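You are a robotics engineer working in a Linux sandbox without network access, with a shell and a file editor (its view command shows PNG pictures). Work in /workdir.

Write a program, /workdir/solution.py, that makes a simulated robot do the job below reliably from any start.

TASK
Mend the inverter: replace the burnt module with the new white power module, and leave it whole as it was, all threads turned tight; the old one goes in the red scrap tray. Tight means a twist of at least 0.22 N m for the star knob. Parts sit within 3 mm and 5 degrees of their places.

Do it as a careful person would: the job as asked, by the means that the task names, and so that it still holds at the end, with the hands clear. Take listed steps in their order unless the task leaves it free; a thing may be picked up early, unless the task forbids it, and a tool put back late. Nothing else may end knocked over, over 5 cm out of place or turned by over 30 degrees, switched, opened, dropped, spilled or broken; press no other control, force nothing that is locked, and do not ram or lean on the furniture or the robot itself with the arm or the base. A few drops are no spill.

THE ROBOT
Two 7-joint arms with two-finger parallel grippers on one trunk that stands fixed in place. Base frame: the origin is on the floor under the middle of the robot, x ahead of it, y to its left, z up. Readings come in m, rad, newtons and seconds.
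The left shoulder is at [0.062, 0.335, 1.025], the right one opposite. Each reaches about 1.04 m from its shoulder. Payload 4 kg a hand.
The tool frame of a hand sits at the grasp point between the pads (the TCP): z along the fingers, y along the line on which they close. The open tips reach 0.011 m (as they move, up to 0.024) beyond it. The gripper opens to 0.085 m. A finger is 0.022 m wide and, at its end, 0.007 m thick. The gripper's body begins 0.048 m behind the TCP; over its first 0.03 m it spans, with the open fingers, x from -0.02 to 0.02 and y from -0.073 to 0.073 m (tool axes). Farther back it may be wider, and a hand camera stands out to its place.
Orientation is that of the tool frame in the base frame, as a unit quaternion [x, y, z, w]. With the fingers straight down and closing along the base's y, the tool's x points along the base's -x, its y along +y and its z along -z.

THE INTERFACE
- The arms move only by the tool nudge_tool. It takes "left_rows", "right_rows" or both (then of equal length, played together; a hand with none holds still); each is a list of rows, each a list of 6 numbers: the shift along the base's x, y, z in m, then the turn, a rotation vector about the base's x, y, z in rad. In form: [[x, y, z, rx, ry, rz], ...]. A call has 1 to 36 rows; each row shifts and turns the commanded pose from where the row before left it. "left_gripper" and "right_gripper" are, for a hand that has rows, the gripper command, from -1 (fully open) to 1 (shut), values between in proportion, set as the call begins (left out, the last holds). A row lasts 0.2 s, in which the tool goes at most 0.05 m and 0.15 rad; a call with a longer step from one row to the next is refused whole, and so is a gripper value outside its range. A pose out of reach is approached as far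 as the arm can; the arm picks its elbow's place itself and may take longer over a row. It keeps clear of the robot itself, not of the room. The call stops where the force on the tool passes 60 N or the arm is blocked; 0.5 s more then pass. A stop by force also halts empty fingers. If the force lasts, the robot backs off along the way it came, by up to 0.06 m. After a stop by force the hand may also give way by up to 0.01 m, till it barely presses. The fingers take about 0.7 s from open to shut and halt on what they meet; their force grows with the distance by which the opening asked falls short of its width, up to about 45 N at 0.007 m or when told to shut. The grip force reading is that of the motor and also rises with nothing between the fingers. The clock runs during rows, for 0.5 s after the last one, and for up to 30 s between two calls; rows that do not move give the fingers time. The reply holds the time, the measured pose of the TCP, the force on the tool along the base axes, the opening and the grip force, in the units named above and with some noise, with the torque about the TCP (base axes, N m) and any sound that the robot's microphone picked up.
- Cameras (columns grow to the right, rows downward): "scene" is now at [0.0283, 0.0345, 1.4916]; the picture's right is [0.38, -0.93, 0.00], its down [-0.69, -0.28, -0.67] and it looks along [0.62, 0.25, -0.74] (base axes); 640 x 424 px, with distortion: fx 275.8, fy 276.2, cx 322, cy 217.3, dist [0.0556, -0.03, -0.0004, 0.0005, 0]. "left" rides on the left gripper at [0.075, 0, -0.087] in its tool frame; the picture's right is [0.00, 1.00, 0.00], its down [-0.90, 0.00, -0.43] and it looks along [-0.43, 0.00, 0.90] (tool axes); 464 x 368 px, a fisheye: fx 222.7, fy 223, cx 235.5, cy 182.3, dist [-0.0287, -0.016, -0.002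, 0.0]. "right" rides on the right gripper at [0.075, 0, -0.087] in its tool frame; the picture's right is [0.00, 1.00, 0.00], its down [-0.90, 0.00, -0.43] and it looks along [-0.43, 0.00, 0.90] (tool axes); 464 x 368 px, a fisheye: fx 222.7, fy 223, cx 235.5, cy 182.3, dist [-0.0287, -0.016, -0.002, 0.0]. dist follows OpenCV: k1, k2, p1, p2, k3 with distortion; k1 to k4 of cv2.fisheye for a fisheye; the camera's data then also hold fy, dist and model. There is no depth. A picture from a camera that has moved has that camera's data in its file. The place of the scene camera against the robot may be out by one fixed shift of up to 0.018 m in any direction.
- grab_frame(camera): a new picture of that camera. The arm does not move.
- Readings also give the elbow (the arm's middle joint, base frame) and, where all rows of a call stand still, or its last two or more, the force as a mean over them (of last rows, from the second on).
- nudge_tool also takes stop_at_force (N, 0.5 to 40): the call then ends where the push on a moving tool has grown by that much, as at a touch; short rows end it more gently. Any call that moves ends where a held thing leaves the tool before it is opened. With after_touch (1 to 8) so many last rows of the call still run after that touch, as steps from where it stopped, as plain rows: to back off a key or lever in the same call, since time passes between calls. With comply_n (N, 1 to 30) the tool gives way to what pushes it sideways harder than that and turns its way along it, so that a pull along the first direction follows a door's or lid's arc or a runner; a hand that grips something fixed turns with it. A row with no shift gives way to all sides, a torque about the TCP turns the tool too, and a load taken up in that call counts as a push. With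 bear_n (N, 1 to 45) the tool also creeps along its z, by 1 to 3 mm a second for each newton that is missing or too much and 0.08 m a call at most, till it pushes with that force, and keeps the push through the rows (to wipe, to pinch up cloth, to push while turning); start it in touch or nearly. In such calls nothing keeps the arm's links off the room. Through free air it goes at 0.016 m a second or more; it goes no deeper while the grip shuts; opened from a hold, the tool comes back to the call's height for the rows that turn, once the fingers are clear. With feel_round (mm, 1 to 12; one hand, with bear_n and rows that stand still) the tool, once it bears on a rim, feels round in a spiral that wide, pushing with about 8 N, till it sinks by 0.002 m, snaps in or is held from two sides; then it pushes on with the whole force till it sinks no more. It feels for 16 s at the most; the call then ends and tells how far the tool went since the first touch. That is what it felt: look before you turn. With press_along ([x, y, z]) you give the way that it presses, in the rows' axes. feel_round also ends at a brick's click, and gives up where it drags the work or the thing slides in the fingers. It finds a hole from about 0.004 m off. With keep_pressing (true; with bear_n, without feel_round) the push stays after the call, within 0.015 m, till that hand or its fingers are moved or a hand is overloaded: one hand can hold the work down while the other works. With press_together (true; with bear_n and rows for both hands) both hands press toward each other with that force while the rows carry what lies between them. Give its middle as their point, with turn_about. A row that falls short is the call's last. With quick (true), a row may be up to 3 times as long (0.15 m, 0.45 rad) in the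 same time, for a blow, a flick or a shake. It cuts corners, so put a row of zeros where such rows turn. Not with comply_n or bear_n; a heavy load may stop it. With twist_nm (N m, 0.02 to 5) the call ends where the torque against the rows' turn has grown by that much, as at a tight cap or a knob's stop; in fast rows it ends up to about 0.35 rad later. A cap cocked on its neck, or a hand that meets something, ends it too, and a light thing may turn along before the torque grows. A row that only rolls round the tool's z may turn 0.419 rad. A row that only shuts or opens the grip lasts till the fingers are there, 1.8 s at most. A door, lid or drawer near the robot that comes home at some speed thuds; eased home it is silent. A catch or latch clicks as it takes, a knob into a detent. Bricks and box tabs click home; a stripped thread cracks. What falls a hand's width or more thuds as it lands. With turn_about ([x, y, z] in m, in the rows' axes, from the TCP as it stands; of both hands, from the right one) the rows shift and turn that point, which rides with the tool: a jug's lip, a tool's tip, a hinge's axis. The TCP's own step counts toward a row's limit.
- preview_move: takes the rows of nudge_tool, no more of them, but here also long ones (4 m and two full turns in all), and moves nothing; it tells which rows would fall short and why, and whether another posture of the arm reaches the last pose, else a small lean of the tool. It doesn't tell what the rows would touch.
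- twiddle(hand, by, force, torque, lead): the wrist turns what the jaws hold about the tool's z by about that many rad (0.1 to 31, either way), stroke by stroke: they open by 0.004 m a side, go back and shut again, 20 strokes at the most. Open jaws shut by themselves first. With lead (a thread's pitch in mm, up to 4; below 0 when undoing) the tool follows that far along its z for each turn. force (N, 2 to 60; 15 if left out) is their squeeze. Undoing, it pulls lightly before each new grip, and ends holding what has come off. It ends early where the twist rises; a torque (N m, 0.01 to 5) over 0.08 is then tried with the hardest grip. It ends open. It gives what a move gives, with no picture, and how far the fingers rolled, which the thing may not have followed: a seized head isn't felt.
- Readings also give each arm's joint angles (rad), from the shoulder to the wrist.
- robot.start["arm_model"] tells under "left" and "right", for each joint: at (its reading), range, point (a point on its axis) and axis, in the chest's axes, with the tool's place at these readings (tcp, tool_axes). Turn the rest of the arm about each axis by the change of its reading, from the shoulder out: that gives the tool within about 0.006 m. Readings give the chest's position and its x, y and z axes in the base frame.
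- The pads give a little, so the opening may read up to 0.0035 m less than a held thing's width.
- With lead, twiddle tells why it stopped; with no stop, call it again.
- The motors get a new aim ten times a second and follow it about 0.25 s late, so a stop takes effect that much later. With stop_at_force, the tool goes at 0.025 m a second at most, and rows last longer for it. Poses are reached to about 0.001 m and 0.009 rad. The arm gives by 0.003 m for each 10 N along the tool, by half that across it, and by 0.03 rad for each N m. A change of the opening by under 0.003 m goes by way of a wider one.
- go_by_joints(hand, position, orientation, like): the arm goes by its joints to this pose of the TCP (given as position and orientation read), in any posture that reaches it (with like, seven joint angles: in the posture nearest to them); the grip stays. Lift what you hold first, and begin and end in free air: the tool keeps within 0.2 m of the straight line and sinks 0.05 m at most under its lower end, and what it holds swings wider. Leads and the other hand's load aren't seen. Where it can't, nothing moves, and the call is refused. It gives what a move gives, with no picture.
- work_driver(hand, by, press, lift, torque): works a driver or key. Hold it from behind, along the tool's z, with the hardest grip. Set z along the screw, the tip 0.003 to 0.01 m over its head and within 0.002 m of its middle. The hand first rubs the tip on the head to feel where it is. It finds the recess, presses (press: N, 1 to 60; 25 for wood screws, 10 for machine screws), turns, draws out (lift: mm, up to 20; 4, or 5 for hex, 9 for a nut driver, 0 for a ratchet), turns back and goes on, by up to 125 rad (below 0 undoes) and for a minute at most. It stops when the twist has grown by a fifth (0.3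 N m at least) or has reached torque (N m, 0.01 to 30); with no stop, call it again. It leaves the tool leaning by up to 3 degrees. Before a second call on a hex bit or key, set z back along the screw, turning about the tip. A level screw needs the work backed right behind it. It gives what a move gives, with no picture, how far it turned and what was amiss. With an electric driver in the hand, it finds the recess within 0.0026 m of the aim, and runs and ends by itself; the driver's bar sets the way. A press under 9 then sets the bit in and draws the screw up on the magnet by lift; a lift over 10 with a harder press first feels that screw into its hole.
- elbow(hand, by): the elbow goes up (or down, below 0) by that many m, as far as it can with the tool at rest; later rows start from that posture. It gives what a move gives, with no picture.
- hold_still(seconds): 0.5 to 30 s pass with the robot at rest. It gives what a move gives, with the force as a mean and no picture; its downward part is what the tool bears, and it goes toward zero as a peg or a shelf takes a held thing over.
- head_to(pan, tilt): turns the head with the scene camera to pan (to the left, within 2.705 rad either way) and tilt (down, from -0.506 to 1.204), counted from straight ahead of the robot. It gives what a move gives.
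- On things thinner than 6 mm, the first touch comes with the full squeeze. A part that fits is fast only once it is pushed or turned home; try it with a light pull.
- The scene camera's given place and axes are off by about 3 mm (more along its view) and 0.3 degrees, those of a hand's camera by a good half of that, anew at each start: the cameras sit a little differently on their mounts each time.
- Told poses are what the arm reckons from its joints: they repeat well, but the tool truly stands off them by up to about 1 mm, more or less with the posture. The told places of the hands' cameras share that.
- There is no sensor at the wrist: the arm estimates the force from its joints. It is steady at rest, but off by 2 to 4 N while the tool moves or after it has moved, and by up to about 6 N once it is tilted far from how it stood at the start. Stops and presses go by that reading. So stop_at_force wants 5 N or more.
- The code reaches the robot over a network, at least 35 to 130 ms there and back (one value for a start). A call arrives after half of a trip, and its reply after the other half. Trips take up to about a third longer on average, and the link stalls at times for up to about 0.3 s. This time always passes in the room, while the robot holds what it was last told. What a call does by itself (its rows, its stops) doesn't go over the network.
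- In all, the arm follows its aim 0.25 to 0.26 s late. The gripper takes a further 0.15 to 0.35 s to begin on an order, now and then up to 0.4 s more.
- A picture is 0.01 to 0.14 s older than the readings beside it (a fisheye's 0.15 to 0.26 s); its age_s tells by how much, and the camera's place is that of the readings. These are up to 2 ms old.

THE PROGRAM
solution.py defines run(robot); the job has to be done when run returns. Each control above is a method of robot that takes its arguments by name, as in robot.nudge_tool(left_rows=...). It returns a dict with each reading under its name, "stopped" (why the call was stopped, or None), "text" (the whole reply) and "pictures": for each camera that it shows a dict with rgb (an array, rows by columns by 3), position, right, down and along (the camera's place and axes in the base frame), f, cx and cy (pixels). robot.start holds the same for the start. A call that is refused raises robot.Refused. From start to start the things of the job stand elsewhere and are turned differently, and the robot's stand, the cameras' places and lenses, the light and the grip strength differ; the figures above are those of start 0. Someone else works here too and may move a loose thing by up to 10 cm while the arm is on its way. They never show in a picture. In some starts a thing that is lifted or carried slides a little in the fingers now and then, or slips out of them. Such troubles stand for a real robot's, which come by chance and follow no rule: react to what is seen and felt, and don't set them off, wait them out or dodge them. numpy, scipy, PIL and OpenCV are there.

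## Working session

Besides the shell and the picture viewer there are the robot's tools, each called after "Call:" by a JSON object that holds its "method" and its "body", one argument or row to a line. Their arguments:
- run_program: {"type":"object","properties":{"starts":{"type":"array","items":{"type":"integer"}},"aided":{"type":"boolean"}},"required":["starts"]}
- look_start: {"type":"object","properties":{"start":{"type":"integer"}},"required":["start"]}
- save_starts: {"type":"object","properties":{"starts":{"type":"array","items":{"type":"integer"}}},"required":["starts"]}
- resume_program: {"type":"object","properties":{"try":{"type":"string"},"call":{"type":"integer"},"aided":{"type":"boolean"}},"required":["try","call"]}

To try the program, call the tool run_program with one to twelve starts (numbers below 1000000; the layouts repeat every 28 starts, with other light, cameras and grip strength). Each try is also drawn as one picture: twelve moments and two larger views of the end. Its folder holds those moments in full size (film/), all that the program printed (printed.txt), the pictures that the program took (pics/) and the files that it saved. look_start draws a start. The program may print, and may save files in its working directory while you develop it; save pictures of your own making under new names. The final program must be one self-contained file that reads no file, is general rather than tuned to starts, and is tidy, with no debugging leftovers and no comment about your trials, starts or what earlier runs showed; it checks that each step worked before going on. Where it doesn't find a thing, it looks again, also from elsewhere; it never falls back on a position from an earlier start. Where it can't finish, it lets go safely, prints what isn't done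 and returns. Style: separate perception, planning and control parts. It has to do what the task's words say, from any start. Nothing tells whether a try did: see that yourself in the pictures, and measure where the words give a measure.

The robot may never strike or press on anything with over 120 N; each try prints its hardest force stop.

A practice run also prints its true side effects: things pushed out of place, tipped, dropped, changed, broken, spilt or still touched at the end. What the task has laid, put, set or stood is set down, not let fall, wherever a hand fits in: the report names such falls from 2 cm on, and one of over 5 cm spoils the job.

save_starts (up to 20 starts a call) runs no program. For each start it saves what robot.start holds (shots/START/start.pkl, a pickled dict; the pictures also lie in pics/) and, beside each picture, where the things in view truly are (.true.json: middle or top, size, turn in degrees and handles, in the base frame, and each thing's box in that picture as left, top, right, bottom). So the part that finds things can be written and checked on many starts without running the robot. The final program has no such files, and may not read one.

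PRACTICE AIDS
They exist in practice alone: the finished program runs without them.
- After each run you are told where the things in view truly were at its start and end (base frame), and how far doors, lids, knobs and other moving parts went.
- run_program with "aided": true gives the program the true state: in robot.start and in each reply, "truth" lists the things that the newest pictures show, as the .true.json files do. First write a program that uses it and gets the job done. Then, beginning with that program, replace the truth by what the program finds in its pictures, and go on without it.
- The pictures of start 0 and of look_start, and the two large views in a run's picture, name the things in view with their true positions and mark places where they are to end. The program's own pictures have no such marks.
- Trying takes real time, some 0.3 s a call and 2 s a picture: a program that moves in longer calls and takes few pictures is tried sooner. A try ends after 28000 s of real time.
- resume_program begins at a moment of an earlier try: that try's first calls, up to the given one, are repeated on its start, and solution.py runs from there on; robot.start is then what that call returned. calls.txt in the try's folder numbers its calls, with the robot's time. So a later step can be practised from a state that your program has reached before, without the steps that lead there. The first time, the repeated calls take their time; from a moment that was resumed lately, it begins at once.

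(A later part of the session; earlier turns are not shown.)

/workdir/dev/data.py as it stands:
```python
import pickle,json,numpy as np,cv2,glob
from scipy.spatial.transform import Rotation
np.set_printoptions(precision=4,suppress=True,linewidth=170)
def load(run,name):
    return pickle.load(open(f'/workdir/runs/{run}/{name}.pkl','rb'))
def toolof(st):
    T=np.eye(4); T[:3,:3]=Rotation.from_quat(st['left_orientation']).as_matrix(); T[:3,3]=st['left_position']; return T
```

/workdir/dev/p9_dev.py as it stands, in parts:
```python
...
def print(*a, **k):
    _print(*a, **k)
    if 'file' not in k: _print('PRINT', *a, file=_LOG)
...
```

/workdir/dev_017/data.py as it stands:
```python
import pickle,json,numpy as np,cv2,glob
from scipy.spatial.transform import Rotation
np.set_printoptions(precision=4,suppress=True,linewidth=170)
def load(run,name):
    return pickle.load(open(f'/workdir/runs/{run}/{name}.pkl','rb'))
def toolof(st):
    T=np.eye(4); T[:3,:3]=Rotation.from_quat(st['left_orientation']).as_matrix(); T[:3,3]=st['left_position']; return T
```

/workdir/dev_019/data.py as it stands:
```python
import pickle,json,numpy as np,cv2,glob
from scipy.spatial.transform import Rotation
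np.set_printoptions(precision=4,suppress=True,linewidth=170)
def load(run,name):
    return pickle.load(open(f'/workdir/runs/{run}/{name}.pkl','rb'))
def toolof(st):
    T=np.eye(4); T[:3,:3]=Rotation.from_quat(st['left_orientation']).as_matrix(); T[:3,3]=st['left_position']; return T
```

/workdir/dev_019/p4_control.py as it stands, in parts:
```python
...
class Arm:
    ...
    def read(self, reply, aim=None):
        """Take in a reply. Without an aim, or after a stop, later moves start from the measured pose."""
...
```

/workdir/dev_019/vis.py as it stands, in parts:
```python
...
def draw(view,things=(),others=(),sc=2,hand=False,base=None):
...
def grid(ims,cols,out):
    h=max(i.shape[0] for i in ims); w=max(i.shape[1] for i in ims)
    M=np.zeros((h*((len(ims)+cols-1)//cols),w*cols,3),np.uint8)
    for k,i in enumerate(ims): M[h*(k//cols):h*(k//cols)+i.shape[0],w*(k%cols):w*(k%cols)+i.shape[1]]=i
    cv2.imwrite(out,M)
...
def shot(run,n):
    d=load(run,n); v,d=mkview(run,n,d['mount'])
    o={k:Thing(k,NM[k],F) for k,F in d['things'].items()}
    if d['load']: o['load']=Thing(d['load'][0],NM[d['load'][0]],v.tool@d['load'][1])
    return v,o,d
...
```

Call:
{"method": "run_program", "body": {
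  "starts": [28,29,30,31,32,33,34,35,36,37,38,39],
  "aided": true
}}

```text
start 28: the program ran to its end; ended at 648 s after 232 calls; force stops 0; side effects: hb guard on the floor; hb burnt was dropped, not set down; picture: runs/020_start28/film.png
truly, at the start (base frame, m): white power module middle [0.665, 0.371, 0.795], turned -90.0 degrees; white power module middle [0.522, 0.328, 0.752], turned -31.0 degrees; blue clamp bar middle [0.665, 0.335, 0.81], turned -90.0 degrees; orange finger guard middle [0.665, 0.335, 0.816], turned -90.0 degrees; burnt module middle [0.665, 0.299, 0.795], turned -90.0 degrees; red scrap tray top [0.681, 0.162, 0.744], turned -147.0 degrees; grey caddy middle [0.651, -0.025, 0.753], turned -90.0 degrees; finned heat sink middle [0.665, 0.335, 0.783], turned -90.0 degrees; red scrap tray middle [0.681, 0.162, 0.751], turned -147.0 degrees
truly, at the end (base frame, m): white power module middle [0.665, 0.371, 0.795], turned -90.0 degrees; white power module middle [0.567, 0.314, 0.752], turned -31.0 degrees; blue clamp bar middle [0.586, 0.208, 0.745], turned -101.0 degrees; star knob middle [0.735, 0.382, 0.755], turned -8.0 degrees; orange finger guard middle [0.185, 0.325, 0.026], turned -122.0 degrees; burnt module middle [0.685, 0.156, 0.758], turned -160.0 degrees; red scrap tray top [0.683, 0.162, 0.744], turned -148.0 degrees; finned heat sink middle [0.665, 0.335, 0.783], turned -90.0 degrees; leaflet middle [0.871, 0.446, 0.873], turned -93.0 degrees; red scrap tray middle [0.683, 0.162, 0.751], turned -148.0 degrees
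knob ([0.735, 0.382, 0.755], [0.729, 0.781], -8.0, 54)
drag clamp bar 4 [0.544 0.184] [0.574 0.184] ([0.572, 0.186, 0.745], -90.0, 0)
clamp bar ([0.586, 0.208, 0.745], [0.74, 0.75], -101.0, 0)
burnt module ([0.685, 0.156, 0.758], [0.744, 0.772], -160.0, 90)
drag new module 8 [0.52  0.328] [0.55  0.328] ([0.551, 0.329, 0.752], -31.0, 0)
new module ([0.567, 0.314, 0.752], [0.74, 0.765], -31.0, 0)
guard ([0.185, 0.325, 0.026], [0.003, 0.049], -122.0, 90)

start 29: the program ran to its end; ended at 316 s after 157 calls; force stops 0; side effects: none; picture: runs/020_start29/film.png
truly, at the start (base frame, m): white power module middle [0.665, 0.371, 0.795], turned -90.0 degrees; white power module middle [0.524, 0.215, 0.752], turned 118.0 degrees; blue clamp bar middle [0.665, 0.335, 0.81], turned -90.0 degrees; orange finger guard middle [0.665, 0.335, 0.816], turned -90.0 degrees; burnt module middle [0.665, 0.299, 0.795], turned -90.0 degrees; red scrap tray top [0.634, 0.144, 0.744], turned -99.0 degrees; red scrap tray middle [0.634, 0.144, 0.751], turned -99.0 degrees; grey caddy middle [0.651, -0.025, 0.753], turned -90.0 degrees; finned heat sink middle [0.665, 0.335, 0.783], turned -90.0 degrees
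truly, at the end (base frame, m): white power module middle [0.665, 0.371, 0.795], turned -90.0 degrees; white power module middle [0.524, 0.215, 0.752], turned 118.0 degrees; blue clamp bar middle [0.665, 0.335, 0.81], turned -90.0 degrees; star knob middle [0.665, 0.335, 0.826], turned -90.0 degrees; orange finger guard middle [0.562, 0.556, 0.772], turned -90.0 degrees; burnt module middle [0.665, 0.299, 0.795], turned -90.0 degrees; red scrap tray top [0.634, 0.144, 0.744], turned -99.0 degrees
knob failed the heat sink was not found
bar failed the heat sink was not found
burnt failed the heat sink was not found
new failed row 1 steps farther than a row can; nothing moved
guard failed the arm did not get to its goal

start 30: the program ran to its end; ended at 516 s after 158 calls; force stops 0; side effects: none; picture: runs/020_start30/film.png
truly, at the start (base frame, m): white power module middle [0.665, 0.321, 0.795], turned -90.0 degrees; white power module middle [0.77, 0.239, 0.752], turned -58.0 degrees; blue clamp bar middle [0.665, 0.285, 0.81], turned -90.0 degrees; orange finger guard middle [0.665, 0.285, 0.816], turned -90.0 degrees; burnt module middle [0.665, 0.249, 0.795], turned -90.0 degrees; red scrap tray top [0.72, 0.107, 0.744], turned -90.0 degrees; finned heat sink middle [0.665, 0.285, 0.783], turned -90.0 degrees; grey caddy middle [0.651, -0.075, 0.753], turned -90.0 degrees; red scrap tray middle [0.72, 0.107, 0.751], turned -90.0 degrees
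truly, at the end (base frame, m): white power module middle [0.665, 0.321, 0.795], turned -90.0 degrees; white power module middle [0.77, 0.239, 0.752], turned -58.0 degrees; blue clamp bar middle [0.59, 0.412, 0.745], turned -94.0 degrees; star knob middle [0.808, 0.405, 0.755], turned -157.0 degrees; orange finger guard middle [0.54, 0.303, 0.772], turned -90.0 degrees; burnt module middle [0.717, 0.095, 0.756], turned -175.0 degrees; red scrap tray top [0.72, 0.107, 0.744], turned -90.0 degrees; finned heat sink middle [0.665, 0.285, 0.783], turned -90.0 degrees; red scrap tray middle [0.72, 0.107, 0.751], turned -90.0 degrees
knob ([0.808, 0.405, 0.755], [0.735, 0.774], -157.0, 57)
drag clamp bar 8 [0.665 0.488] [0.635 0.488] ([0.637, 0.49, 0.745], -90.0, 0)
clamp bar ([0.59, 0.412, 0.745], [0.74, 0.75], -94.0, 180)
burnt module ([0.717, 0.095, 0.756], [0.744, 0.769], -175.0, 0)
new failed the arm did not get to its goal
guard failed the arm did not get to its goal

start 31: the program ran to its end; ended at 606 s after 203 calls; force stops 0; side effects: none; picture: runs/020_start31/film.png
truly, at the start (base frame, m): white power module middle [0.665, 0.321, 0.795], turned -90.0 degrees; white power module middle [0.542, 0.077, 0.752], turned -28.0 degrees; blue clamp bar middle [0.665, 0.285, 0.81], turned -90.0 degrees; orange finger guard middle [0.665, 0.285, 0.816], turned -90.0 degrees; burnt module middle [0.665, 0.249, 0.795], turned -90.0 degrees; red scrap tray top [0.695, 0.121, 0.744], turned -84.0 degrees; finned heat sink middle [0.665, 0.285, 0.783], turned -90.0 degrees; grey caddy middle [0.651, -0.075, 0.753], turned -90.0 degrees; red scrap tray middle [0.695, 0.121, 0.751], turned -84.0 degrees
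truly, at the end (base frame, m): white power module middle [0.665, 0.32, 0.795], turned -90.0 degrees; white power module middle [0.487, 0.136, 0.752], turned 159.0 degrees; star knob middle [0.66, 0.519, 0.755], turned -7.0 degrees; orange finger guard middle [0.629, 0.274, 0.815], turned -82.0 degrees; burnt module middle [0.665, 0.248, 0.795], turned -90.0 degrees; red scrap tray top [0.695, 0.121, 0.744], turned -84.0 degrees; finned heat sink middle [0.665, 0.284, 0.783], turned -90.0 degrees; red scrap tray middle [0.695, 0.121, 0.751], turned -84.0 degrees; leaflet middle [0.895, 0.365, 0.873], turned -97.0 degrees; grey caddy middle [0.651, -0.075, 0.753], turned -90.0 degrees; yellow cloth middle [0.868, -0.053, 0.761], its own corners [[0.853, -0.034, 0.741], [0.877, -0.151, 0.742], [0.818, -0.025, 0.768], [0.836, 0.039, 0.741]], 20% lying open
knob ([0.659, 0.304, 0.826], [0.815, 0.838], 9.0, 0)
drag clamp bar 8 [0.666 0.49 ] [0.636 0.49 ] ([0.665, 0.285, 0.81], -90.0, 0)
bar failed the clamp bar was not found
burnt failed neither module looks burnt
drag new module 4 [0.543 0.077] [0.573 0.077] ([0.665, 0.32, 0.795], -90.0, 0)
new module ([0.665, 0.32, 0.795], [0.783, 0.808], -90.0, 0)
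guard ([0.629, 0.274, 0.815], [0.783, 0.848], -82.0, 0)

start 32: the program ran to its end; ended at 647 s after 223 calls; force stops 0; side effects: none; picture: runs/020_start32/film.png
truly, at the start (base frame, m): white power module middle [0.665, 0.371, 0.795], turned -90.0 degrees; white power module middle [0.547, 0.184, 0.752], turned -146.0 degrees; blue clamp bar middle [0.665, 0.335, 0.81], turned -90.0 degrees; orange finger guard middle [0.665, 0.335, 0.816], turned -90.0 degrees; burnt module middle [0.665, 0.299, 0.795], turned -90.0 degrees; red scrap tray top [0.707, 0.159, 0.744], turned 100.0 degrees; finned heat sink middle [0.665, 0.335, 0.783], turned -90.0 degrees
truly, at the end (base frame, m): white power module middle [0.665, 0.371, 0.795], turned -90.0 degrees; white power module middle [0.654, 0.285, 0.802], turned -95.0 degrees; blue clamp bar middle [0.585, 0.343, 0.745], turned -82.0 degrees; star knob middle [0.652, 0.496, 0.751], turned 61.0 degrees; orange finger guard middle [0.682, 0.514, 0.763], turned -124.0 degrees; burnt module middle [0.692, 0.165, 0.756], turned -88.0 degrees; red scrap tray top [0.702, 0.159, 0.744], turned 100.0 degrees; finned heat sink middle [0.665, 0.335, 0.783], turned -90.0 degrees; leaflet middle [0.912, 0.409, 0.873], turned -83.0 degrees; red scrap tray middle [0.702, 0.159, 0.751], turned 100.0 degrees
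knob ([0.675, 0.479, 0.755], [0.733, 0.777], 79.0, 53)
drag clamp bar 4 [0.54  0.335] [0.57  0.335] ([0.568, 0.335, 0.745], -90.0, 0)
clamp bar ([0.585, 0.343, 0.745], [0.74, 0.75], -82.0, 180)
burnt module ([0.692, 0.165, 0.756], [0.744, 0.769], -88.0, 0)
drag new module 4 [0.546 0.184] [0.576 0.184] ([0.577, 0.183, 0.752], -146.0, 0)
new module ([0.654, 0.285, 0.802], [0.79, 0.815], -95.0, 0)
guard ([0.682, 0.514, 0.763], [0.74, 0.786], -124.0, 90)

start 33: the program ran to its end; ended at 599 s after 207 calls; force stops 0; side effects: hb knob on the floor; picture: runs/020_start33/film.png
truly, at the start (base frame, m): white power module middle [0.665, 0.471, 0.795], turned -90.0 degrees; white power module middle [0.552, 0.345, 0.752], turned -61.0 degrees; blue clamp bar middle [0.665, 0.435, 0.81], turned -90.0 degrees; orange finger guard middle [0.665, 0.435, 0.816], turned -90.0 degrees; burnt module middle [0.665, 0.399, 0.795], turned -90.0 degrees; red scrap tray top [0.72, 0.257, 0.744], turned -90.0 degrees; grey caddy middle [0.651, 0.075, 0.753], turned -90.0 degrees; finned heat sink middle [0.665, 0.435, 0.783], turned -90.0 degrees
truly, at the end (base frame, m): white power module middle [0.665, 0.47, 0.795], turned -90.0 degrees; white power module middle [0.578, 0.338, 0.752], turned -45.0 degrees; blue clamp bar middle [0.563, 0.471, 0.745], turned -92.0 degrees; star knob middle [0.204, 0.153, 0.017], turned -170.0 degrees; orange finger guard middle [0.587, 0.53, 0.77], turned -122.0 degrees; burnt module middle [0.686, 0.295, 0.763], turned -175.0 degrees; red scrap tray top [0.727, 0.227, 0.744], turned -85.0 degrees; finned heat sink middle [0.665, 0.434, 0.783], turned -90.0 degrees; leaflet middle [0.895, 0.426, 0.873],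 turned -89.0 degrees; red scrap tray middle [0.727, 0.227, 0.751], turned -85.0 degrees
knob ([0.204, 0.153, 0.017], [-0.008, 0.043], -170.0, 55)
drag clamp bar 4 [0.536 0.471] [0.566 0.471] ([0.563, 0.471, 0.745], -90.0, 0)
clamp bar ([0.563, 0.471, 0.745], [0.74, 0.75], -92.0, 0)
burnt module ([0.686, 0.295, 0.763], [0.739, 0.787], -175.0, 32)
drag new module 8 [0.553 0.346] [0.583 0.346] ([0.583, 0.345, 0.752], -61.0, 0)
new module ([0.578, 0.338, 0.752], [0.74, 0.765], -45.0, 0)
guard ([0.587, 0.53, 0.77], [0.74, 0.801], -122.0, 86)

start 34: the program ran to its end; ended at 548 s after 173 calls; force stops 0; side effects: hb burnt was dropped, not set down; picture: runs/020_start34/film.png
truly, at the start (base frame, m): white power module middle [0.665, 0.371, 0.795], turned -90.0 degrees; white power module middle [0.55, 0.136, 0.752], turned 164.0 degrees; blue clamp bar middle [0.665, 0.335, 0.81], turned -90.0 degrees; orange finger guard middle [0.665, 0.335, 0.816], turned -90.0 degrees; burnt module middle [0.665, 0.299, 0.795], turned -90.0 degrees; red scrap tray top [0.72, 0.157, 0.744], turned -90.0 degrees; finned heat sink middle [0.665, 0.335, 0.783], turned -90.0 degrees; grey caddy middle [0.651, -0.025, 0.753], turned -90.0 degrees
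truly, at the end (base frame, m): white power module middle [0.665, 0.37, 0.795], turned -90.0 degrees; white power module middle [0.55, 0.136, 0.752], turned 164.0 degrees; blue clamp bar middle [0.655, 0.455, 0.745], turned 175.0 degrees; star knob middle [0.808, 0.399, 0.756], turned -149.0 degrees; orange finger guard middle [0.665, 0.334, 0.817], turned -90.0 degrees; burnt module middle [0.704, 0.161, 0.758], turned 13.0 degrees; red scrap tray top [0.714, 0.157, 0.744], turned -89.0 degrees; finned heat sink middle [0.665, 0.334, 0.783], turned -90.0 degrees; red scrap tray middle [0.714, 0.157, 0.751], turned -89.0 degrees; leaflet middle [0.951, 0.342, 0.873], turned -87.0 degrees; grey caddy middle [0.651, -0.025, 0.753], turned -90.0 degrees; yellow cloth middle [0.868, -0.003, 0.761], its own corners [[0.853, 0.016, 0.741], [0.877, -0.101, 0.742], [0.818, 0.025, 0.768], [0.836, 0.089, 0.741]], 20% lying open
knob ([0.808, 0.399, 0.756], [0.74, 0.772], -149.0, 90)
drag clamp bar 4 [0.665 0.54 ] [0.635 0.54 ] ([0.641, 0.541, 0.745], -90.0, 0)
clamp bar ([0.655, 0.455, 0.745], [0.74, 0.75], 175.0, 0)
burnt failed the arm did not get to its goal
new failed the arm did not get to its goal
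guard ([0.665, 0.334, 0.817], [0.784, 0.849], -90.0, 0)

start 35: the program ran to its end; ended at 676 s after 238 calls; force stops 0; side effects: hb burnt was dropped, not set down; picture: runs/020_start35/film.png
truly, at the start (base frame, m): white power module middle [0.665, 0.371, 0.795], turned -90.0 degrees; white power module middle [0.603, 0.205, 0.752], turned -170.0 degrees; blue clamp bar middle [0.665, 0.335, 0.81], turned -90.0 degrees; orange finger guard middle [0.665, 0.335, 0.816], turned -90.0 degrees; burnt module middle [0.665, 0.299, 0.795], turned -90.0 degrees; red scrap tray top [0.72, 0.157, 0.744], turned -90.0 degrees; grey caddy middle [0.651, -0.025, 0.753], turned -90.0 degrees
truly, at the end (base frame, m): white power module middle [0.665, 0.371, 0.795], turned -90.0 degrees; white power module middle [0.573, 0.325, 0.754], turned -151.0 degrees; blue clamp bar middle [0.638, 0.54, 0.745], turned -89.0 degrees; star knob middle [0.643, 0.58, 0.761], turned 5.0 degrees; orange finger guard middle [0.565, 0.347, 0.763], turned -101.0 degrees; burnt module middle [0.757, 0.255, 0.752], turned -142.0 degrees; red scrap tray top [0.72, 0.145, 0.744], turned -91.0 degrees; finned heat sink middle [0.665, 0.335, 0.783], turned -90.0 degrees; red scrap tray middle [0.72, 0.145, 0.751], turned -91.0 degrees; leaflet middle [0.915, 0.326, 0.873], turned -94.0 degrees; grey caddy middle [0.651, -0.025, 0.753], turned -90.0 degrees
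knob ([0.666, 0.362, 0.826], [0.815, 0.838], 8.0, 0)
drag clamp bar 4 [0.666 0.539] [0.636 0.539] ([0.638, 0.54, 0.745], -89.0, 0)
bar failed the clamp bar could not be measured
burnt module ([0.757, 0.255, 0.752], [0.74, 0.765], -142.0, 180)
drag new module 4 [0.604 0.206] [0.574 0.206] ([0.577, 0.205, 0.752], -170.0, 0)
new module ([0.573, 0.325, 0.754], [0.74, 0.768], -155.0, 90)
guard ([0.565, 0.347, 0.763], [0.74, 0.786], -101.0, 90)

start 36: the program ran to its end; ended at 525 s after 169 calls; force stops 0; side effects: none; picture: runs/020_start36/film.png
truly, at the start (base frame, m): white power module middle [0.665, 0.321, 0.795], turned -90.0 degrees; white power module middle [0.537, 0.192, 0.752], turned 61.0 degrees; blue clamp bar middle [0.665, 0.285, 0.81], turned -90.0 degrees; orange finger guard middle [0.665, 0.285, 0.816], turned -90.0 degrees; burnt module middle [0.665, 0.249, 0.795], turned -90.0 degrees; red scrap tray top [0.72, 0.107, 0.744], turned -90.0 degrees; finned heat sink middle [0.665, 0.285, 0.783], turned -90.0 degrees
truly, at the end (base frame, m): white power module middle [0.665, 0.321, 0.795], turned -90.0 degrees; white power module middle [0.537, 0.192, 0.752], turned 61.0 degrees; blue clamp bar middle [0.559, 0.297, 0.745], turned -102.0 degrees; star knob middle [0.611, 0.427, 0.751], turned -29.0 degrees; orange finger guard middle [0.618, 0.431, 0.795], turned -89.0 degrees; burnt module middle [0.733, 0.119, 0.756], turned 129.0 degrees; red scrap tray top [0.72, 0.107, 0.744], turned -90.0 degrees; finned heat sink middle [0.665, 0.285, 0.783], turned -90.0 degrees; leaflet middle [0.919, 0.289, 0.873], turned -85.0 degrees; red scrap tray middle [0.72, 0.107, 0.751], turned -90.0 degrees
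knob ([0.611, 0.427, 0.751], [0.74, 0.763], -29.0, 180)
drag clamp bar 4 [0.551 0.318] [0.581 0.318] ([0.578, 0.319, 0.745], -91.0, 0)
bar failed the arm did not get to its goal
burnt failed the arm did not get to its goal
new failed the arm did not get to its goal
guard ([0.618, 0.431, 0.795], [0.74, 0.85], -89.0, 16)

start 37: the program ran to its end; ended at 605 s after 209 calls; force stops 0; side effects: none; picture: runs/020_start37/film.png
truly, at the start (base frame, m): white power module middle [0.665, 0.471, 0.795], turned -90.0 degrees; white power module middle [0.627, 0.254, 0.752], turned 18.0 degrees; blue clamp bar middle [0.665, 0.435, 0.81], turned -90.0 degrees; orange finger guard middle [0.665, 0.435, 0.816], turned -90.0 degrees; burnt module middle [0.665, 0.399, 0.795], turned -90.0 degrees; red scrap tray top [0.72, 0.257, 0.744], turned -90.0 degrees; finned heat sink middle [0.665, 0.435, 0.783], turned -90.0 degrees
truly, at the end (base frame, m): white power module middle [0.666, 0.471, 0.795], turned -90.0 degrees; white power module middle [0.606, 0.271, 0.752], turned 24.0 degrees; blue clamp bar middle [0.59, 0.475, 0.745], turned -86.0 degrees; star knob middle [0.642, 0.583, 0.754], turned 10.0 degrees; orange finger guard middle [0.496, 0.455, 0.772], turned -31.0 degrees; burnt module middle [0.721, 0.255, 0.756], turned -174.0 degrees; red scrap tray top [0.72, 0.257, 0.744], turned -90.0 degrees; finned heat sink middle [0.665, 0.435, 0.783], turned -90.0 degrees; red scrap tray middle [0.72, 0.257, 0.751], turned -90.0 degrees; leaflet middle [0.954, 0.425, 0.873], turned -82.0 degrees; grey caddy middle [0.651, 0.075, 0.753], turned -90.0 degrees
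knob ([0.642, 0.583, 0.754], [0.729, 0.78], 10.0, 55)
drag clamp bar 8 [0.555 0.635] [0.585 0.635] ([0.584, 0.638, 0.745], -91.0, 0)
bar failed the arm did not get to its goal
burnt module ([0.721, 0.255, 0.756], [0.744, 0.769], -174.0, 0)
drag new module 4 [0.626 0.254] [0.596 0.254] ([0.6, 0.254, 0.752], 18.0, 0)
new module ([0.606, 0.271, 0.752], [0.74, 0.765], 24.0, 0)
guard ([0.496, 0.455, 0.772], [0.74, 0.805], -31.0, 180)

start 38: the program ran to its end; ended at 613 s after 207 calls; force stops 0; side effects: hb module1 on the floor; hb burnt was dropped, not set down; picture: runs/020_start38/film.png
truly, at the start (base frame, m): white power module middle [0.665, 0.371, 0.795], turned -90.0 degrees; white power module middle [0.53, 0.252, 0.752], turned -98.0 degrees; blue clamp bar middle [0.665, 0.335, 0.81], turned -90.0 degrees; orange finger guard middle [0.665, 0.335, 0.816], turned -90.0 degrees; burnt module middle [0.665, 0.299, 0.795], turned -90.0 degrees; red scrap tray top [0.72, 0.157, 0.744], turned -90.0 degrees; finned heat sink middle [0.665, 0.335, 0.783], turned -90.0 degrees; tone generator cord middle [0.52, 0.941, 0.779]
truly, at the end (base frame, m): white power module middle [0.665, 0.371, 0.795], turned -90.0 degrees; white power module middle [0.349, 0.358, 0.017], turned 80.0 degrees; blue clamp bar middle [0.708, 0.527, 0.75], turned 26.0 degrees; star knob middle [0.797, 0.553, 0.751], turned -111.0 degrees; orange finger guard middle [0.642, 0.408, 0.802], turned -105.0 degrees; burnt module middle [0.749, 0.171, 0.758], turned 4.0 degrees; red scrap tray top [0.721, 0.158, 0.744], turned -91.0 degrees; finned heat sink middle [0.665, 0.335, 0.783], turned -90.0 degrees; red scrap tray middle [0.721, 0.158, 0.751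], turned -91.0 degrees; leaflet middle [0.934, 0.332, 0.873], turned -84.0 degrees
knob ([0.797, 0.553, 0.751], [0.74, 0.763], -111.0, 180)
drag clamp bar 8 [0.666 0.545] [0.636 0.545] ([0.638, 0.545, 0.745], -90.0, 0)
clamp bar ([0.708, 0.527, 0.75], [0.74, 0.76], 26.0, 90)
burnt module ([0.749, 0.171, 0.758], [0.744, 0.772], 4.0, 90)
drag new module 8 [0.531 0.253] [0.561 0.253] ([0.561, 0.252, 0.752], -98.0, 0)
new failed it slipped out of the fingers
guard ([0.642, 0.408, 0.802], [0.74, 0.864], -105.0, 43)

start 39: the program ran to its end; ended at 624 s after 223 calls; force stops 0; side effects: hb burnt was dropped, not set down; picture: runs/020_start39/film.png
truly, at the start (base frame, m): white power module middle [0.665, 0.371, 0.795], turned -90.0 degrees; white power module middle [0.561, 0.311, 0.752], turned -99.0 degrees; blue clamp bar middle [0.665, 0.335, 0.81], turned -90.0 degrees; orange finger guard middle [0.665, 0.335, 0.816], turned -90.0 degrees; burnt module middle [0.665, 0.299, 0.795], turned -90.0 degrees; red scrap tray top [0.676, 0.147, 0.744], turned -105.0 degrees; grey caddy middle [0.651, -0.025, 0.753], turned -90.0 degrees; red scrap tray middle [0.676, 0.147, 0.751], turned -105.0 degrees; finned heat sink middle [0.665, 0.335, 0.783], turned -90.0 degrees
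truly, at the end (base frame, m): white power module middle [0.668, 0.371, 0.795], turned -87.0 degrees; white power module middle [0.552, 0.288, 0.752], turned -79.0 degrees; blue clamp bar middle [0.599, 0.247, 0.745], turned -106.0 degrees; star knob middle [0.716, 0.472, 0.751], turned 98.0 degrees; orange finger guard middle [0.584, 0.451, 0.763], turned -98.0 degrees; burnt module middle [0.688, 0.217, 0.754], turned -95.0 degrees; red scrap tray top [0.676, 0.147, 0.744], turned -105.0 degrees; finned heat sink middle [0.671, 0.335, 0.783], turned -87.0 degrees; leaflet middle [0.934, 0.384, 0.873], turned -77.0 degrees; red scrap tray middle [0.676, 0.147, 0.751], turned -105.0 degrees
knob ([0.716, 0.472, 0.751], [0.74, 0.763], 98.0, 180)
drag clamp bar 4 [0.545 0.179] [0.575 0.179] ([0.57, 0.181, 0.745], -89.0, 0)
clamp bar ([0.578, 0.257, 0.745], [0.74, 0.75], -113.0, 0)
burnt module ([0.688, 0.217, 0.754], [0.74, 0.768], -95.0, 90)
drag new module 8 [0.56 0.31] [0.59 0.31] ([0.581, 0.314, 0.752], -108.0, 0)
new module ([0.56, 0.317, 0.752], [0.74, 0.765], -106.0, 0)
guard ([0.584, 0.451, 0.763], [0.74, 0.786], -98.0, 90)
```

```bash
cd /workdir; grep -n -B7 -A3 "left the tool" runs/020_start38/log.txt | cut -c1-300; echo; sed -n 22,62p runs/020_start29/log.txt | cut -c1-230
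```

```text
210-167 t538 nudge_tool left_rows=3x sum [1.2 0.  0. ] 0.3 -> [561.6 251.4 823.7] yaw -97.5 tilt 0.2 w 0.0664 F [0.1, -1.0, 0.1] Tz 0.06 j7 -1.806  
211-168 t540 nudge_tool left_rows=5x sum [  0.1   0.3 -18.2] 0.1 stop_at_force=15 -> [561.8 252.3 805.1] yaw -97.5 tilt 0.2 w 0.0664 F [-0.5, -1.8, 0.3] Tz 0.11 j7 -1.81  
212-169 t542 nudge_tool left_rows=9x sum [  0.   -0.1 -34.5] 0.1 stop_at_force=10 -> [561.3 252.1 771.4] yaw -97.0 tilt 0.3 w 0.0664 F [0.0, -0.8, 0.8] Tz 0.13 j7 -1.861  
213-170 t544 nudge_tool left_rows=1x sum [0. 0. 0.] 0.0 left_gripper=1 -> [561.5 251.7 771.6] yaw -97.0 tilt 0.5 w 0.05 F [0.3, 0.3, 0.2] Tz 0.05 j7 -1.857  
214-171 PIC white [0.665, 0.371] 0.783 y-90.0 t0; white [0.561, 0.252] 0.74 y-97.0 t0; blue [0.708, 0.527] 0.74 y26.0 t90; orange [0.558, 0.56] 0.74 y-90.0 t0; burnt [0.749, 0.171] 0.744 y4.0 t90; finned [0.665, 0.335] 0.74 y-90.0 t0; red [0.721, 0.158] 0.74 y-91.0 t0
215-      fit_pose new module [561.6 251.7 740. ] yaw 172.3 tilt 0.0 moved [-0.2 -0.4  0.  -0.  -0.  -4.4] vis 0.71 conf 0.86 ref 0.00 
216-172 t546 nudge_tool left_rows=5x sum [ 0.  0. 20.] 0.0 stop_at_force=20 -> [561.3 252.4 791.3] yaw -97.0 tilt 0.5 w 0.05 F [-0.1, 0.7, -1.2] Tz 0.09 j7 -1.843  
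217:173 t549 nudge_tool left_rows=5x sum [52.  23.8 58.5] 4.1 -> [614.  276.2 849.9] yaw -93.2 tilt 0.6 w 0.0 F [0.3, -1.0, -0.1] Tz 0.06 j7 -1.78 stopped in row 5: the held thing left the tool; the commanded pose is now the measured one ['heard: thud, thud']
218-174 t551 nudge_tool left_rows=7x sum [ 0.  0. 30.] 0.0 -> [614.2 276.8 880.7] yaw -93.2 tilt 0.6 w 0.0 F [0.2, 0.7, -0.4] Tz 0.08 j7 -1.766  
219-175 t553 nudge_tool left_rows=1x sum [0. 0. 0.] 0.0 left_gripper=-1.0 -> [614.2 276.8 880.4] yaw -93.2 tilt 0.6 w 0.0853 F [0.0, 0.4, -0.2] Tz 0.06 j7 -1.766  
220-176 t556 nudge_tool left_rows=12x sum [ 0.  0. 60.] 0.0 -> [613.8 275.9 939.8] yaw -93.1 tilt 0.6 w 0.0853 F [1.1, -0.4, -0.4] Tz 0.06 j7 -1.744  

15 PIC white [0.665, 0.371] 0.783 y-90.0 t0; white [0.524, 0.215] 0.74 y118.0 t0; blue [0.665, 0.335] 0.805 y-90.0 t0; orange [0.665, 0.335] 0.783 y-90.0 t0; burnt [0.665, 0.299] 0.783 y-90.0 t0; finned [0.665, 0.335] 0.74 y-90.0 
      search guard [665.  332.8 779.5] yaw 89.9 tilt 0.0 moved [-0.5 -0.5  0.5 -0.   0.  -1.7] vis 1.00 conf 0.94 ref 0.05 
      calibrate guard [665.8 334.6 781.6] yaw 89.8 tilt 0.0 moved [ 0.9  1.8  2.   0.  -0.  -0.5] vis 1.00 conf 0.93 ref 0.05 [ 0.0009  0.0006 -0.0026 -0.0014  0.0052  0.003 ]
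      search scrap tray [634.5 142.4 738.6] yaw -98.8 tilt 0.0 moved [ -31.3 -192.2   -0.    -0.    -0.  2990.3] vis 1.00 conf 0.87 ref 0.05 
      search new module [463.4 648.2 738.6] yaw 107.1 tilt 0.0 moved [-202.4  313.6    0.     0.     0.   301.7] vis 1.00 conf 0.27 ref 0.11 
== hunt
16 t37 nudge_tool left_rows=5x sum [ 0.4  1.  49.9] 0.0 -> [665.9 334.3 938.9] yaw -90.0 tilt 0.3 w 0.085 F [-1.1, 2.0, -1.4] Tz 0.04 j7 -1.316  
17 PIC white [0.665, 0.371] 0.783 y-90.0 t0; white [0.524, 0.215] 0.74 y118.0 t0; blue [0.665, 0.335] 0.805 y-90.0 t0; orange [0.665, 0.335] 0.783 y-90.0 t0; burnt [0.665, 0.299] 0.783 y-90.0 t0; finned [0.665, 0.335] 0.74 y-90.0 
      search new module [665.8 334.6 738.6] yaw 89.8 tilt 0.0 moved [0. 0. 0. 0. 0. 0.] vis 0.00 conf 0.00 ref 0.00 
18 t40 nudge_tool left_rows=13x sum [-0.   0.1  0. ] -87.6 -> [665.9 334.2 939.1] yaw -177.5 tilt 0.3 w 0.085 F [-0.5, 1.7, -1.4] Tz 0.1 j7 0.058  
19 PIC white [0.665, 0.371] 0.783 y-90.0 t0; white [0.524, 0.215] 0.74 y118.0 t0; blue [0.665, 0.335] 0.805 y-90.0 t0; orange [0.665, 0.335] 0.783 y-90.0 t0; burnt [0.665, 0.299] 0.783 y-90.0 t0; finned [0.665, 0.335] 0.74 y-90.0 
      search new module [665.8 334.6 738.6] yaw 89.8 tilt 0.0 moved [0. 0. 0. 0. 0. 0.] vis 0.00 conf 0.00 ref 0.00 
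20 t46 nudge_tool left_rows=23x sum [-0.   0.2  0. ] 160.4 -> [665.6 334.1 938.7] yaw -17.0 tilt 0.2 w 0.085 F [-0.2, 1.6, -1.2] Tz -0.09 j7 -2.478  
21 PIC white [0.665, 0.371] 0.783 y-90.0 t0; white [0.524, 0.215] 0.74 y118.0 t0; blue [0.665, 0.335] 0.805 y-90.0 t0; orange [0.665, 0.335] 0.783 y-90.0 t0; burnt [0.665, 0.299] 0.783 y-90.0 t0; finned [0.665, 0.335] 0.74 y-90.0 
      search new module [665.8 334.6 738.6] yaw 89.8 tilt 0.0 moved [0. 0. 0. 0. 0. 0.] vis 0.00 conf 0.00 ref 0.00 
22 t49 nudge_tool left_rows=12x sum [-119.9    0.2    0. ] -72.8 -> [545.5 334.5 938.6] yaw -90.2 tilt 0.2 w 0.085 F [-0.8, 0.7, -0.2] Tz -0.05 j7 -1.274  
23 PIC white [0.665, 0.371] 0.783 y-90.0 t0; white [0.524, 0.215] 0.74 y118.0 t0; blue [0.665, 0.335] 0.805 y-90.0 t0; orange [0.665, 0.335] 0.783 y-90.0 t0; burnt [0.665, 0.299] 0.783 y-90.0 t0; finned [0.665, 0.335] 0.74 y-90.0 
      search new module [545.8 334.6 738.6] yaw 89.8 tilt 0.0 moved [0. 0. 0. 0. 0. 0.] vis 1.00 conf 0.00 ref 1.00 
24 t52 nudge_tool left_rows=13x sum [0.2 0.  0. ] -87.6 -> [546.  334.3 938.8] yaw -177.6 tilt 0.3 w 0.085 F [-0.8, 0.1, -0.2] Tz -0.15 j7 0.059  
25 PIC white [0.665, 0.371] 0.783 y-90.0 t0; white [0.524, 0.215] 0.74 y118.0 t0; blue [0.665, 0.335] 0.805 y-90.0 t0; orange [0.665, 0.335] 0.783 y-90.0 t0; burnt [0.665, 0.299] 0.783 y-90.0 t0; finned [0.665, 0.335] 0.74 y-90.0 
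      search new module [545.8 335.8 738.6] yaw 89.8 tilt 0.0 moved [-0.   1.3  0.  -0.   0.   0. ] vis 1.00 conf 0.00 ref 1.00 
26 t58 nudge_tool left_rows=23x sum [-0.1  0.1  0. ] 160.4 -> [546.  334.8 938.8] yaw -16.9 tilt 0.2 w 0.085 F [-0.7, 0.0, -0.8] Tz 0.13 j7 -2.384  
27 PIC white [0.665, 0.371] 0.783 y-90.0 t0; white [0.524, 0.215] 0.74 y118.0 t0; blue [0.665, 0.335] 0.805 y-90.0 t0; orange [0.665, 0.335] 0.783 y-90.0 t0; burnt [0.665, 0.299] 0.783 y-90.0 t0; finned [0.665, 0.335] 0.74 y-90.0 
      search new module [545.8 332.9 738.6] yaw 89.7 tilt 0.0 moved [-0.  -1.6  0.   0.  -0.  -1.5] vis 1.00 conf 0.00 ref 1.00 
28 t61 nudge_tool left_rows=12x sum [ 119.9 -200.1    0. ] -72.9 -> [665.4 134.4 937.8] yaw -89.8 tilt 0.3 w 0.085 F [-1.7, 1.1, -1.3] Tz 0.02 j7 -1.672  
29 PIC white [0.665, 0.371] 0.783 y-90.0 t0; white [0.524, 0.215] 0.74 y118.0 t0; blue [0.665, 0.335] 0.805 y-90.0 t0; orange [0.665, 0.335] 0.783 y-90.0 t0; burnt [0.665, 0.299] 0.783 y-90.0 t0; red [0.634, 0.144] 0.74 y-99.0 t0;
      search new module [665.8 134.6 738.6] yaw 89.8 tilt 0.0 moved [0. 0. 0. 0. 0. 0.] vis 0.08 conf 0.00 ref 0.60 
30 t64 nudge_tool left_rows=13x sum [0.2 0.1 0.3] -87.7 -> [665.5 134.1 938.7] yaw -177.7 tilt 0.4 w 0.085 F [-1.4, 1.4, -1.1] Tz 0.08 j7 -0.258  
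31 PIC white [0.665, 0.371] 0.783 y-90.0 t0; white [0.524, 0.215] 0.74 y118.0 t0; blue [0.665, 0.335] 0.805 y-90.0 t0; orange [0.665, 0.335] 0.783 y-90.0 t0; burnt [0.665, 0.299] 0.783 y-90.0 t0; red [0.634, 0.144] 0.74 y-99.0 t0;
      search new module [664.6 134.3 738.6] yaw 80.6 tilt 0.0 moved [  -1.2   -0.3    0.     0.     0.  -161.2] vis 0.00 conf 0.00 ref 0.00 
32 t70 nudge_tool left_rows=23x sum [0.2 0.2 0. ] 160.5 -> [665.7 134.5 939.2] yaw -17.1 tilt 0.1 w 0.085 F [-0.8, 0.9, -0.6] Tz -0.08 j7 -2.871  
33 PIC white [0.665, 0.371] 0.783 y-90.0 t0; white [0.524, 0.215] 0.74 y118.0 t0; blue [0.665, 0.335] 0.805 y-90.0 t0; orange [0.665, 0.335] 0.783 y-90.0 t0; burnt [0.665, 0.299] 0.783 y-90.0 t0; red [0.634, 0.144] 0.74 y-99.0 t0;
      search new module [665.8 134.6 738.6] yaw 89.8 tilt 0.0 moved [0. 0. 0. 0. 0. 0.] vis 0.07 conf 0.00 ref 0.00 
34 t74 nudge_tool left_rows=16x sum [  0.1 400.    0. ] -72.8 -> [665.7 535.4 938.4] yaw -90.0 tilt 0.1 w 0.085 F [-0.8, 0.6, -1.4] Tz -0.06 j7 -1.056  
35 PIC white [0.665, 0.371] 0.783 y-90.0 t0; white [0.524, 0.215] 0.74 y118.0 t0; blue [0.665, 0.335] 0.805 y-90.0 t0; orange [0.665, 0.335] 0.783 y-90.0 t0; burnt [0.665, 0.299] 0.783 y-90.0 t0; finned [0.665, 0.335] 0.74 y-90.0 
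      search new module [464.8 737.8 738.6] yaw 89.1 tilt 0.0 moved [-201.   203.3    0.     0.     0.   -12. ] vis 0.69 conf 0.33 ref 0.56 
36 t77 nudge_tool left_rows=13x sum [ 0.1 -0.4  0. ] -87.6 -> [666.  534.9 938.7] yaw -177.6 tilt 0.0 w 0.085 F [0.2, 1.2, -2.0] Tz -0.02 j7 0.367  
37 PIC white [0.665, 0.371] 0.783 y-90.0 t0; white [0.524, 0.215] 0.74 y118.0 t0; blue [0.665, 0.335] 0.805 y-90.0 t0; orange [0.665, 0.335] 0.783 y-90.0 t0; burnt [0.665, 0.299] 0.783 y-90.0 t0; finned [0.665, 0.335] 0.74 y-90.0 
      search new module [646.3 798.1 738.6] yaw -174.3 tilt 0.0 moved [ -19.5  263.5    0.     0.     0.  1672.6] vis 1.00 conf 0.74 ref 0.02 
== do take_off_guard
== close_on guard
```

```bash
cd /workdir && for s in 30 34 36 37; do echo == $s; grep -B4 -m1 "did not get" runs/020_start$s/log.txt | cut -c1-300; done; python3 - <<'E'
import pickle
s=pickle.load(open('/workdir/shots/1/start.pkl','rb'))
import numpy as np
for k,v in s['arm_model']['left'].items(): print(k,np.round(v,3).tolist())
E
```

```text
== 30
57 t321 nudge_tool left_rows=8x sum [151.4 -24.3   0. ] -0.0 -> [816.3 365.7 949.5] yaw 102.0 tilt 12.6 w 0.0853 F [-0.5, 0.1, -0.1] Tz -0.08 j7 1.367  
58 t325 nudge_tool left_rows=18x sum [  0.1   0.1 -80.1] -0.0 stop_at_force=15 -> [815.1 365.8 871.6] yaw 102.1 tilt 10.6 w 0.0853 F [-0.9, -0.2, 0.9] Tz 0.08 j7 1.384  
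59 PIC white [0.665, 0.321] 0.783 y-90.0 t0; white [0.77, 0.239] 0.74 y-58.0 t0; blue [0.665, 0.285] 0.805 y-90.0 t0; star [0.808, 0.405] 0.735 y-157.0 t57; orange [0.54, 0.303] 0.74 y-90.0 t0; burnt [0.665, 0.249] 0.783 y-90.0 t0; finned [0.665, 0.285] 0.74 y-90.0 t0; red [0.72, 0.107] 0.74 y-90.0 
60 t328 nudge_tool left_rows=20x sum [23.  64.7  0. ] 116.3 -> [819.4 381.7 871.5] yaw 131.2 tilt 7.9 w 0.0853 F [-0.7, -0.5, -0.2] Tz 0.0 j7 0.915  ['left hand out of reach, approached as far as the arm can: row 6 (row 6: joint 4 at its end (1 is at the shoulder); short by 0.003 m and 0.052 rad)']
MISHAP the arm did not get to its goal
== 34
57 t318 nudge_tool left_rows=8x sum [146.3 -92.1   0. ] 0.1 -> [816.2 360.4 949.5] yaw 102.2 tilt 12.5 w 0.0852 F [-1.4, 1.9, -0.7] Tz 0.14 j7 1.361  
58 t322 nudge_tool left_rows=18x sum [  0.1  -0.3 -80.3] -0.1 stop_at_force=15 -> [815.  360.  870.7] yaw 102.2 tilt 10.5 w 0.0852 F [0.9, 1.5, 2.4] Tz 0.1 j7 1.389  
59 PIC white [0.665, 0.37] 0.783 y-90.0 t0; white [0.55, 0.136] 0.74 y164.0 t0; blue [0.665, 0.334] 0.805 y-90.0 t0; star [0.808, 0.399] 0.74 y-149.0 t90; orange [0.545, 0.335] 0.74 y-90.0 t0; burnt [0.665, 0.299] 0.783 y-90.0 t0; finned [0.665, 0.334] 0.74 y-90.0 t0; red [0.72, 0.157] 0.74 y-90.0 t
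60 t324 nudge_tool left_rows=20x sum [23.1 64.6  0. ] 116.3 -> [819.4 376.5 871.2] yaw 131.4 tilt 7.8 w 0.0852 F [0.1, 2.0, 0.8] Tz 0.14 j7 0.906  ['left hand out of reach, approached as far as the arm can: row 6 (row 6: joint 4 at its end (1 is at the shoulder); short by 0.003 m and 0.052 rad)']
MISHAP the arm did not get to its goal
== 36
== 37
at [-0.022, 0.327, 0.708, 1.343, -0.21, 1.546, -2.433]
range [[-3.054, 3.054], [-2.199, 2.199], [-3.054, 3.054], [0.035, 2.531], [-3.054, 3.054], [-2.042, 2.042], [-3.054, 3.054]]
point [[0.06, 0.33, -0.128], [0.06, 0.335, 0.0], [0.127, 0.343, 0.199], [0.199, 0.34, 0.397], [0.361, 0.471, 0.391], [0.442, 0.54, 0.388], [0.442, 0.539, 0.221]]
axis [[0.0, 0.0, -1.0], [-0.022, 1.0, 0.0], [0.321, 0.007, 0.947], [-0.632, 0.746, 0.209], [0.759, 0.65, -0.024], [-0.65, 0.76, -0.0], [0.001, 0.0, -1.0]]Traceback (most recent call last):
  File "<stdin>", line 4, in <module>
    return _wrapfunc(a, 'round', decimals=decimals, out=out)
    return _wrapit(obj, method, *args, **kwds)
    result = getattr(arr, method)(*args, **kwds)
numpy._core._exceptions._UFuncOutputCastingError: Cannot cast ufunc 'multiply' output from dtype('float64') to dtype('bool') with casting rule 'same_kind'
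```

```bash
cd /workdir && python3 - <<'E'
exec(open('/workdir/dev/vis.py').read())
ims=[]
for n in ('p008','p023','p037'):
    v,o,d=shot('020_start29',n)
    ims.append(draw(v,sc=1))
    ims.append(draw(v,sc=1,base=255*np.dstack([v.colours['pale'],v.colours['bench'],v.colours['dark']])))
grid([ims[i] for i in (0,2,4,1,3,5)],3,'/tmp/a.png')
E
sed -n 62,75p runs/020_start29/log.txt | cut -c1-200; grep -B3 -m1 "new failed\|bar failed" runs/020_start3[67]/log.txt | cut -c1-400
```

```text
== close_on guard
38 t79 nudge_tool left_rows=1x sum [0. 0. 0.] 0.0 left_gripper=-1.0 -> [665.9 534.5 938.7] yaw -177.5 tilt 0.0 w 0.085 F [-0.5, 1.3, -1.8] Tz -0.03 j7 0.367  
39 t82 nudge_tool left_rows=13x sum [  -0.1 -200.2    0. ] 87.4 -> [665.9 334.2 938.9] yaw -90.3 tilt 0.4 w 0.085 F [-1.1, 0.6, -0.6] Tz 0.05 j7 -1.319  
40 t85 nudge_tool left_rows=10x sum [ -0.    0.2 -44.4] 0.1 stop_at_force=15 -> [665.7 334.8 894.9] yaw -90.3 tilt 0.3 w 0.085 F [-0.4, 1.1, -1.0] Tz 0.02 j7 -1.3  
41 PIC white [0.665, 0.371] 0.783 y-90.0 t0; white [0.524, 0.215] 0.74 y118.0 t0; blue [0.665, 0.335] 0.805 y-90.0 t0; orange [0.665, 0.335] 0.783 y-90.0 t0; burnt [0.665, 0.299] 0.783 y-90.0 t0; finn
      fit_pose guard [665.4 334.4 781.6] yaw 89.7 tilt 0.0 moved [-0.4 -0.2 -0.   0.  -0.  -2.1] vis 1.00 conf 0.94 ref 0.05 
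42 t87 nudge_tool left_rows=1x sum [0. 0. 0.] 0.0 left_gripper=-0.65 -> [665.7 334.9 894.9] yaw -89.9 tilt 0.4 w 0.0706 F [-0.4, 0.6, -0.7] Tz 0.02 j7 -1.307  
43 t88 nudge_tool left_rows=3x sum [-0.3 -0.3  0. ] -0.0 -> [665.7 334.8 895. ] yaw -89.9 tilt 0.4 w 0.0706 F [-0.3, 0.6, -0.4] Tz -0.01 j7 -1.307  
44 t90 nudge_tool left_rows=6x sum [ -0.1  -0.2 -20.5] -0.2 stop_at_force=15 -> [665.1 334.2 873.8] yaw -90.4 tilt 0.4 w 0.0706 F [0.3, 0.8, -1.0] Tz 0.11 j7 -1.283  
45 t92 nudge_tool left_rows=9x sum [  0.2   0.1 -34.7] 0.1 stop_at_force=10 -> [665.2 334.1 838.6] yaw -90.4 tilt 0.4 w 0.0706 F [-0.1, 0.7, -1.4] Tz -0.16 j7 -1.269  
46 t94 nudge_tool left_rows=1x sum [0. 0. 0.] 0.0 left_gripper=1 -> [664.9 334.  839.5] yaw -90.4 tilt 0.3 w 0.0456 F [-4.2, -0.1, -0.1] Tz -0.09 j7 -1.271  
47 PIC white [0.665, 0.371] 0.783 y-90.0 t0; white [0.524, 0.215] 0.74 y118.0 t0; blue [0.665, 0.335] 0.805 y-90.0 t0; orange [0.665, 0.335] 0.783 y-90.0 t0; burnt [0.665, 0.299] 0.783 y-90.0 t0; finn
      fit_pose guard [665.1 333.9 781.6] yaw 89.8 tilt 0.0 moved [-0.3 -0.5 -0.  -0.  -0.   2. ] vis 0.49 conf 0.93 ref 0.07 
48 t95 nudge_tool left_rows=5x sum [ 0.  0. 20.] 0.0 stop_at_force=20 -> [665.7 334.2 859.8] yaw -90.4 tilt 0.3 w 0.0456 F [-1.4, 0.9, -2.6] Tz -0.22 j7 -1.281  ['heard: pop']
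```

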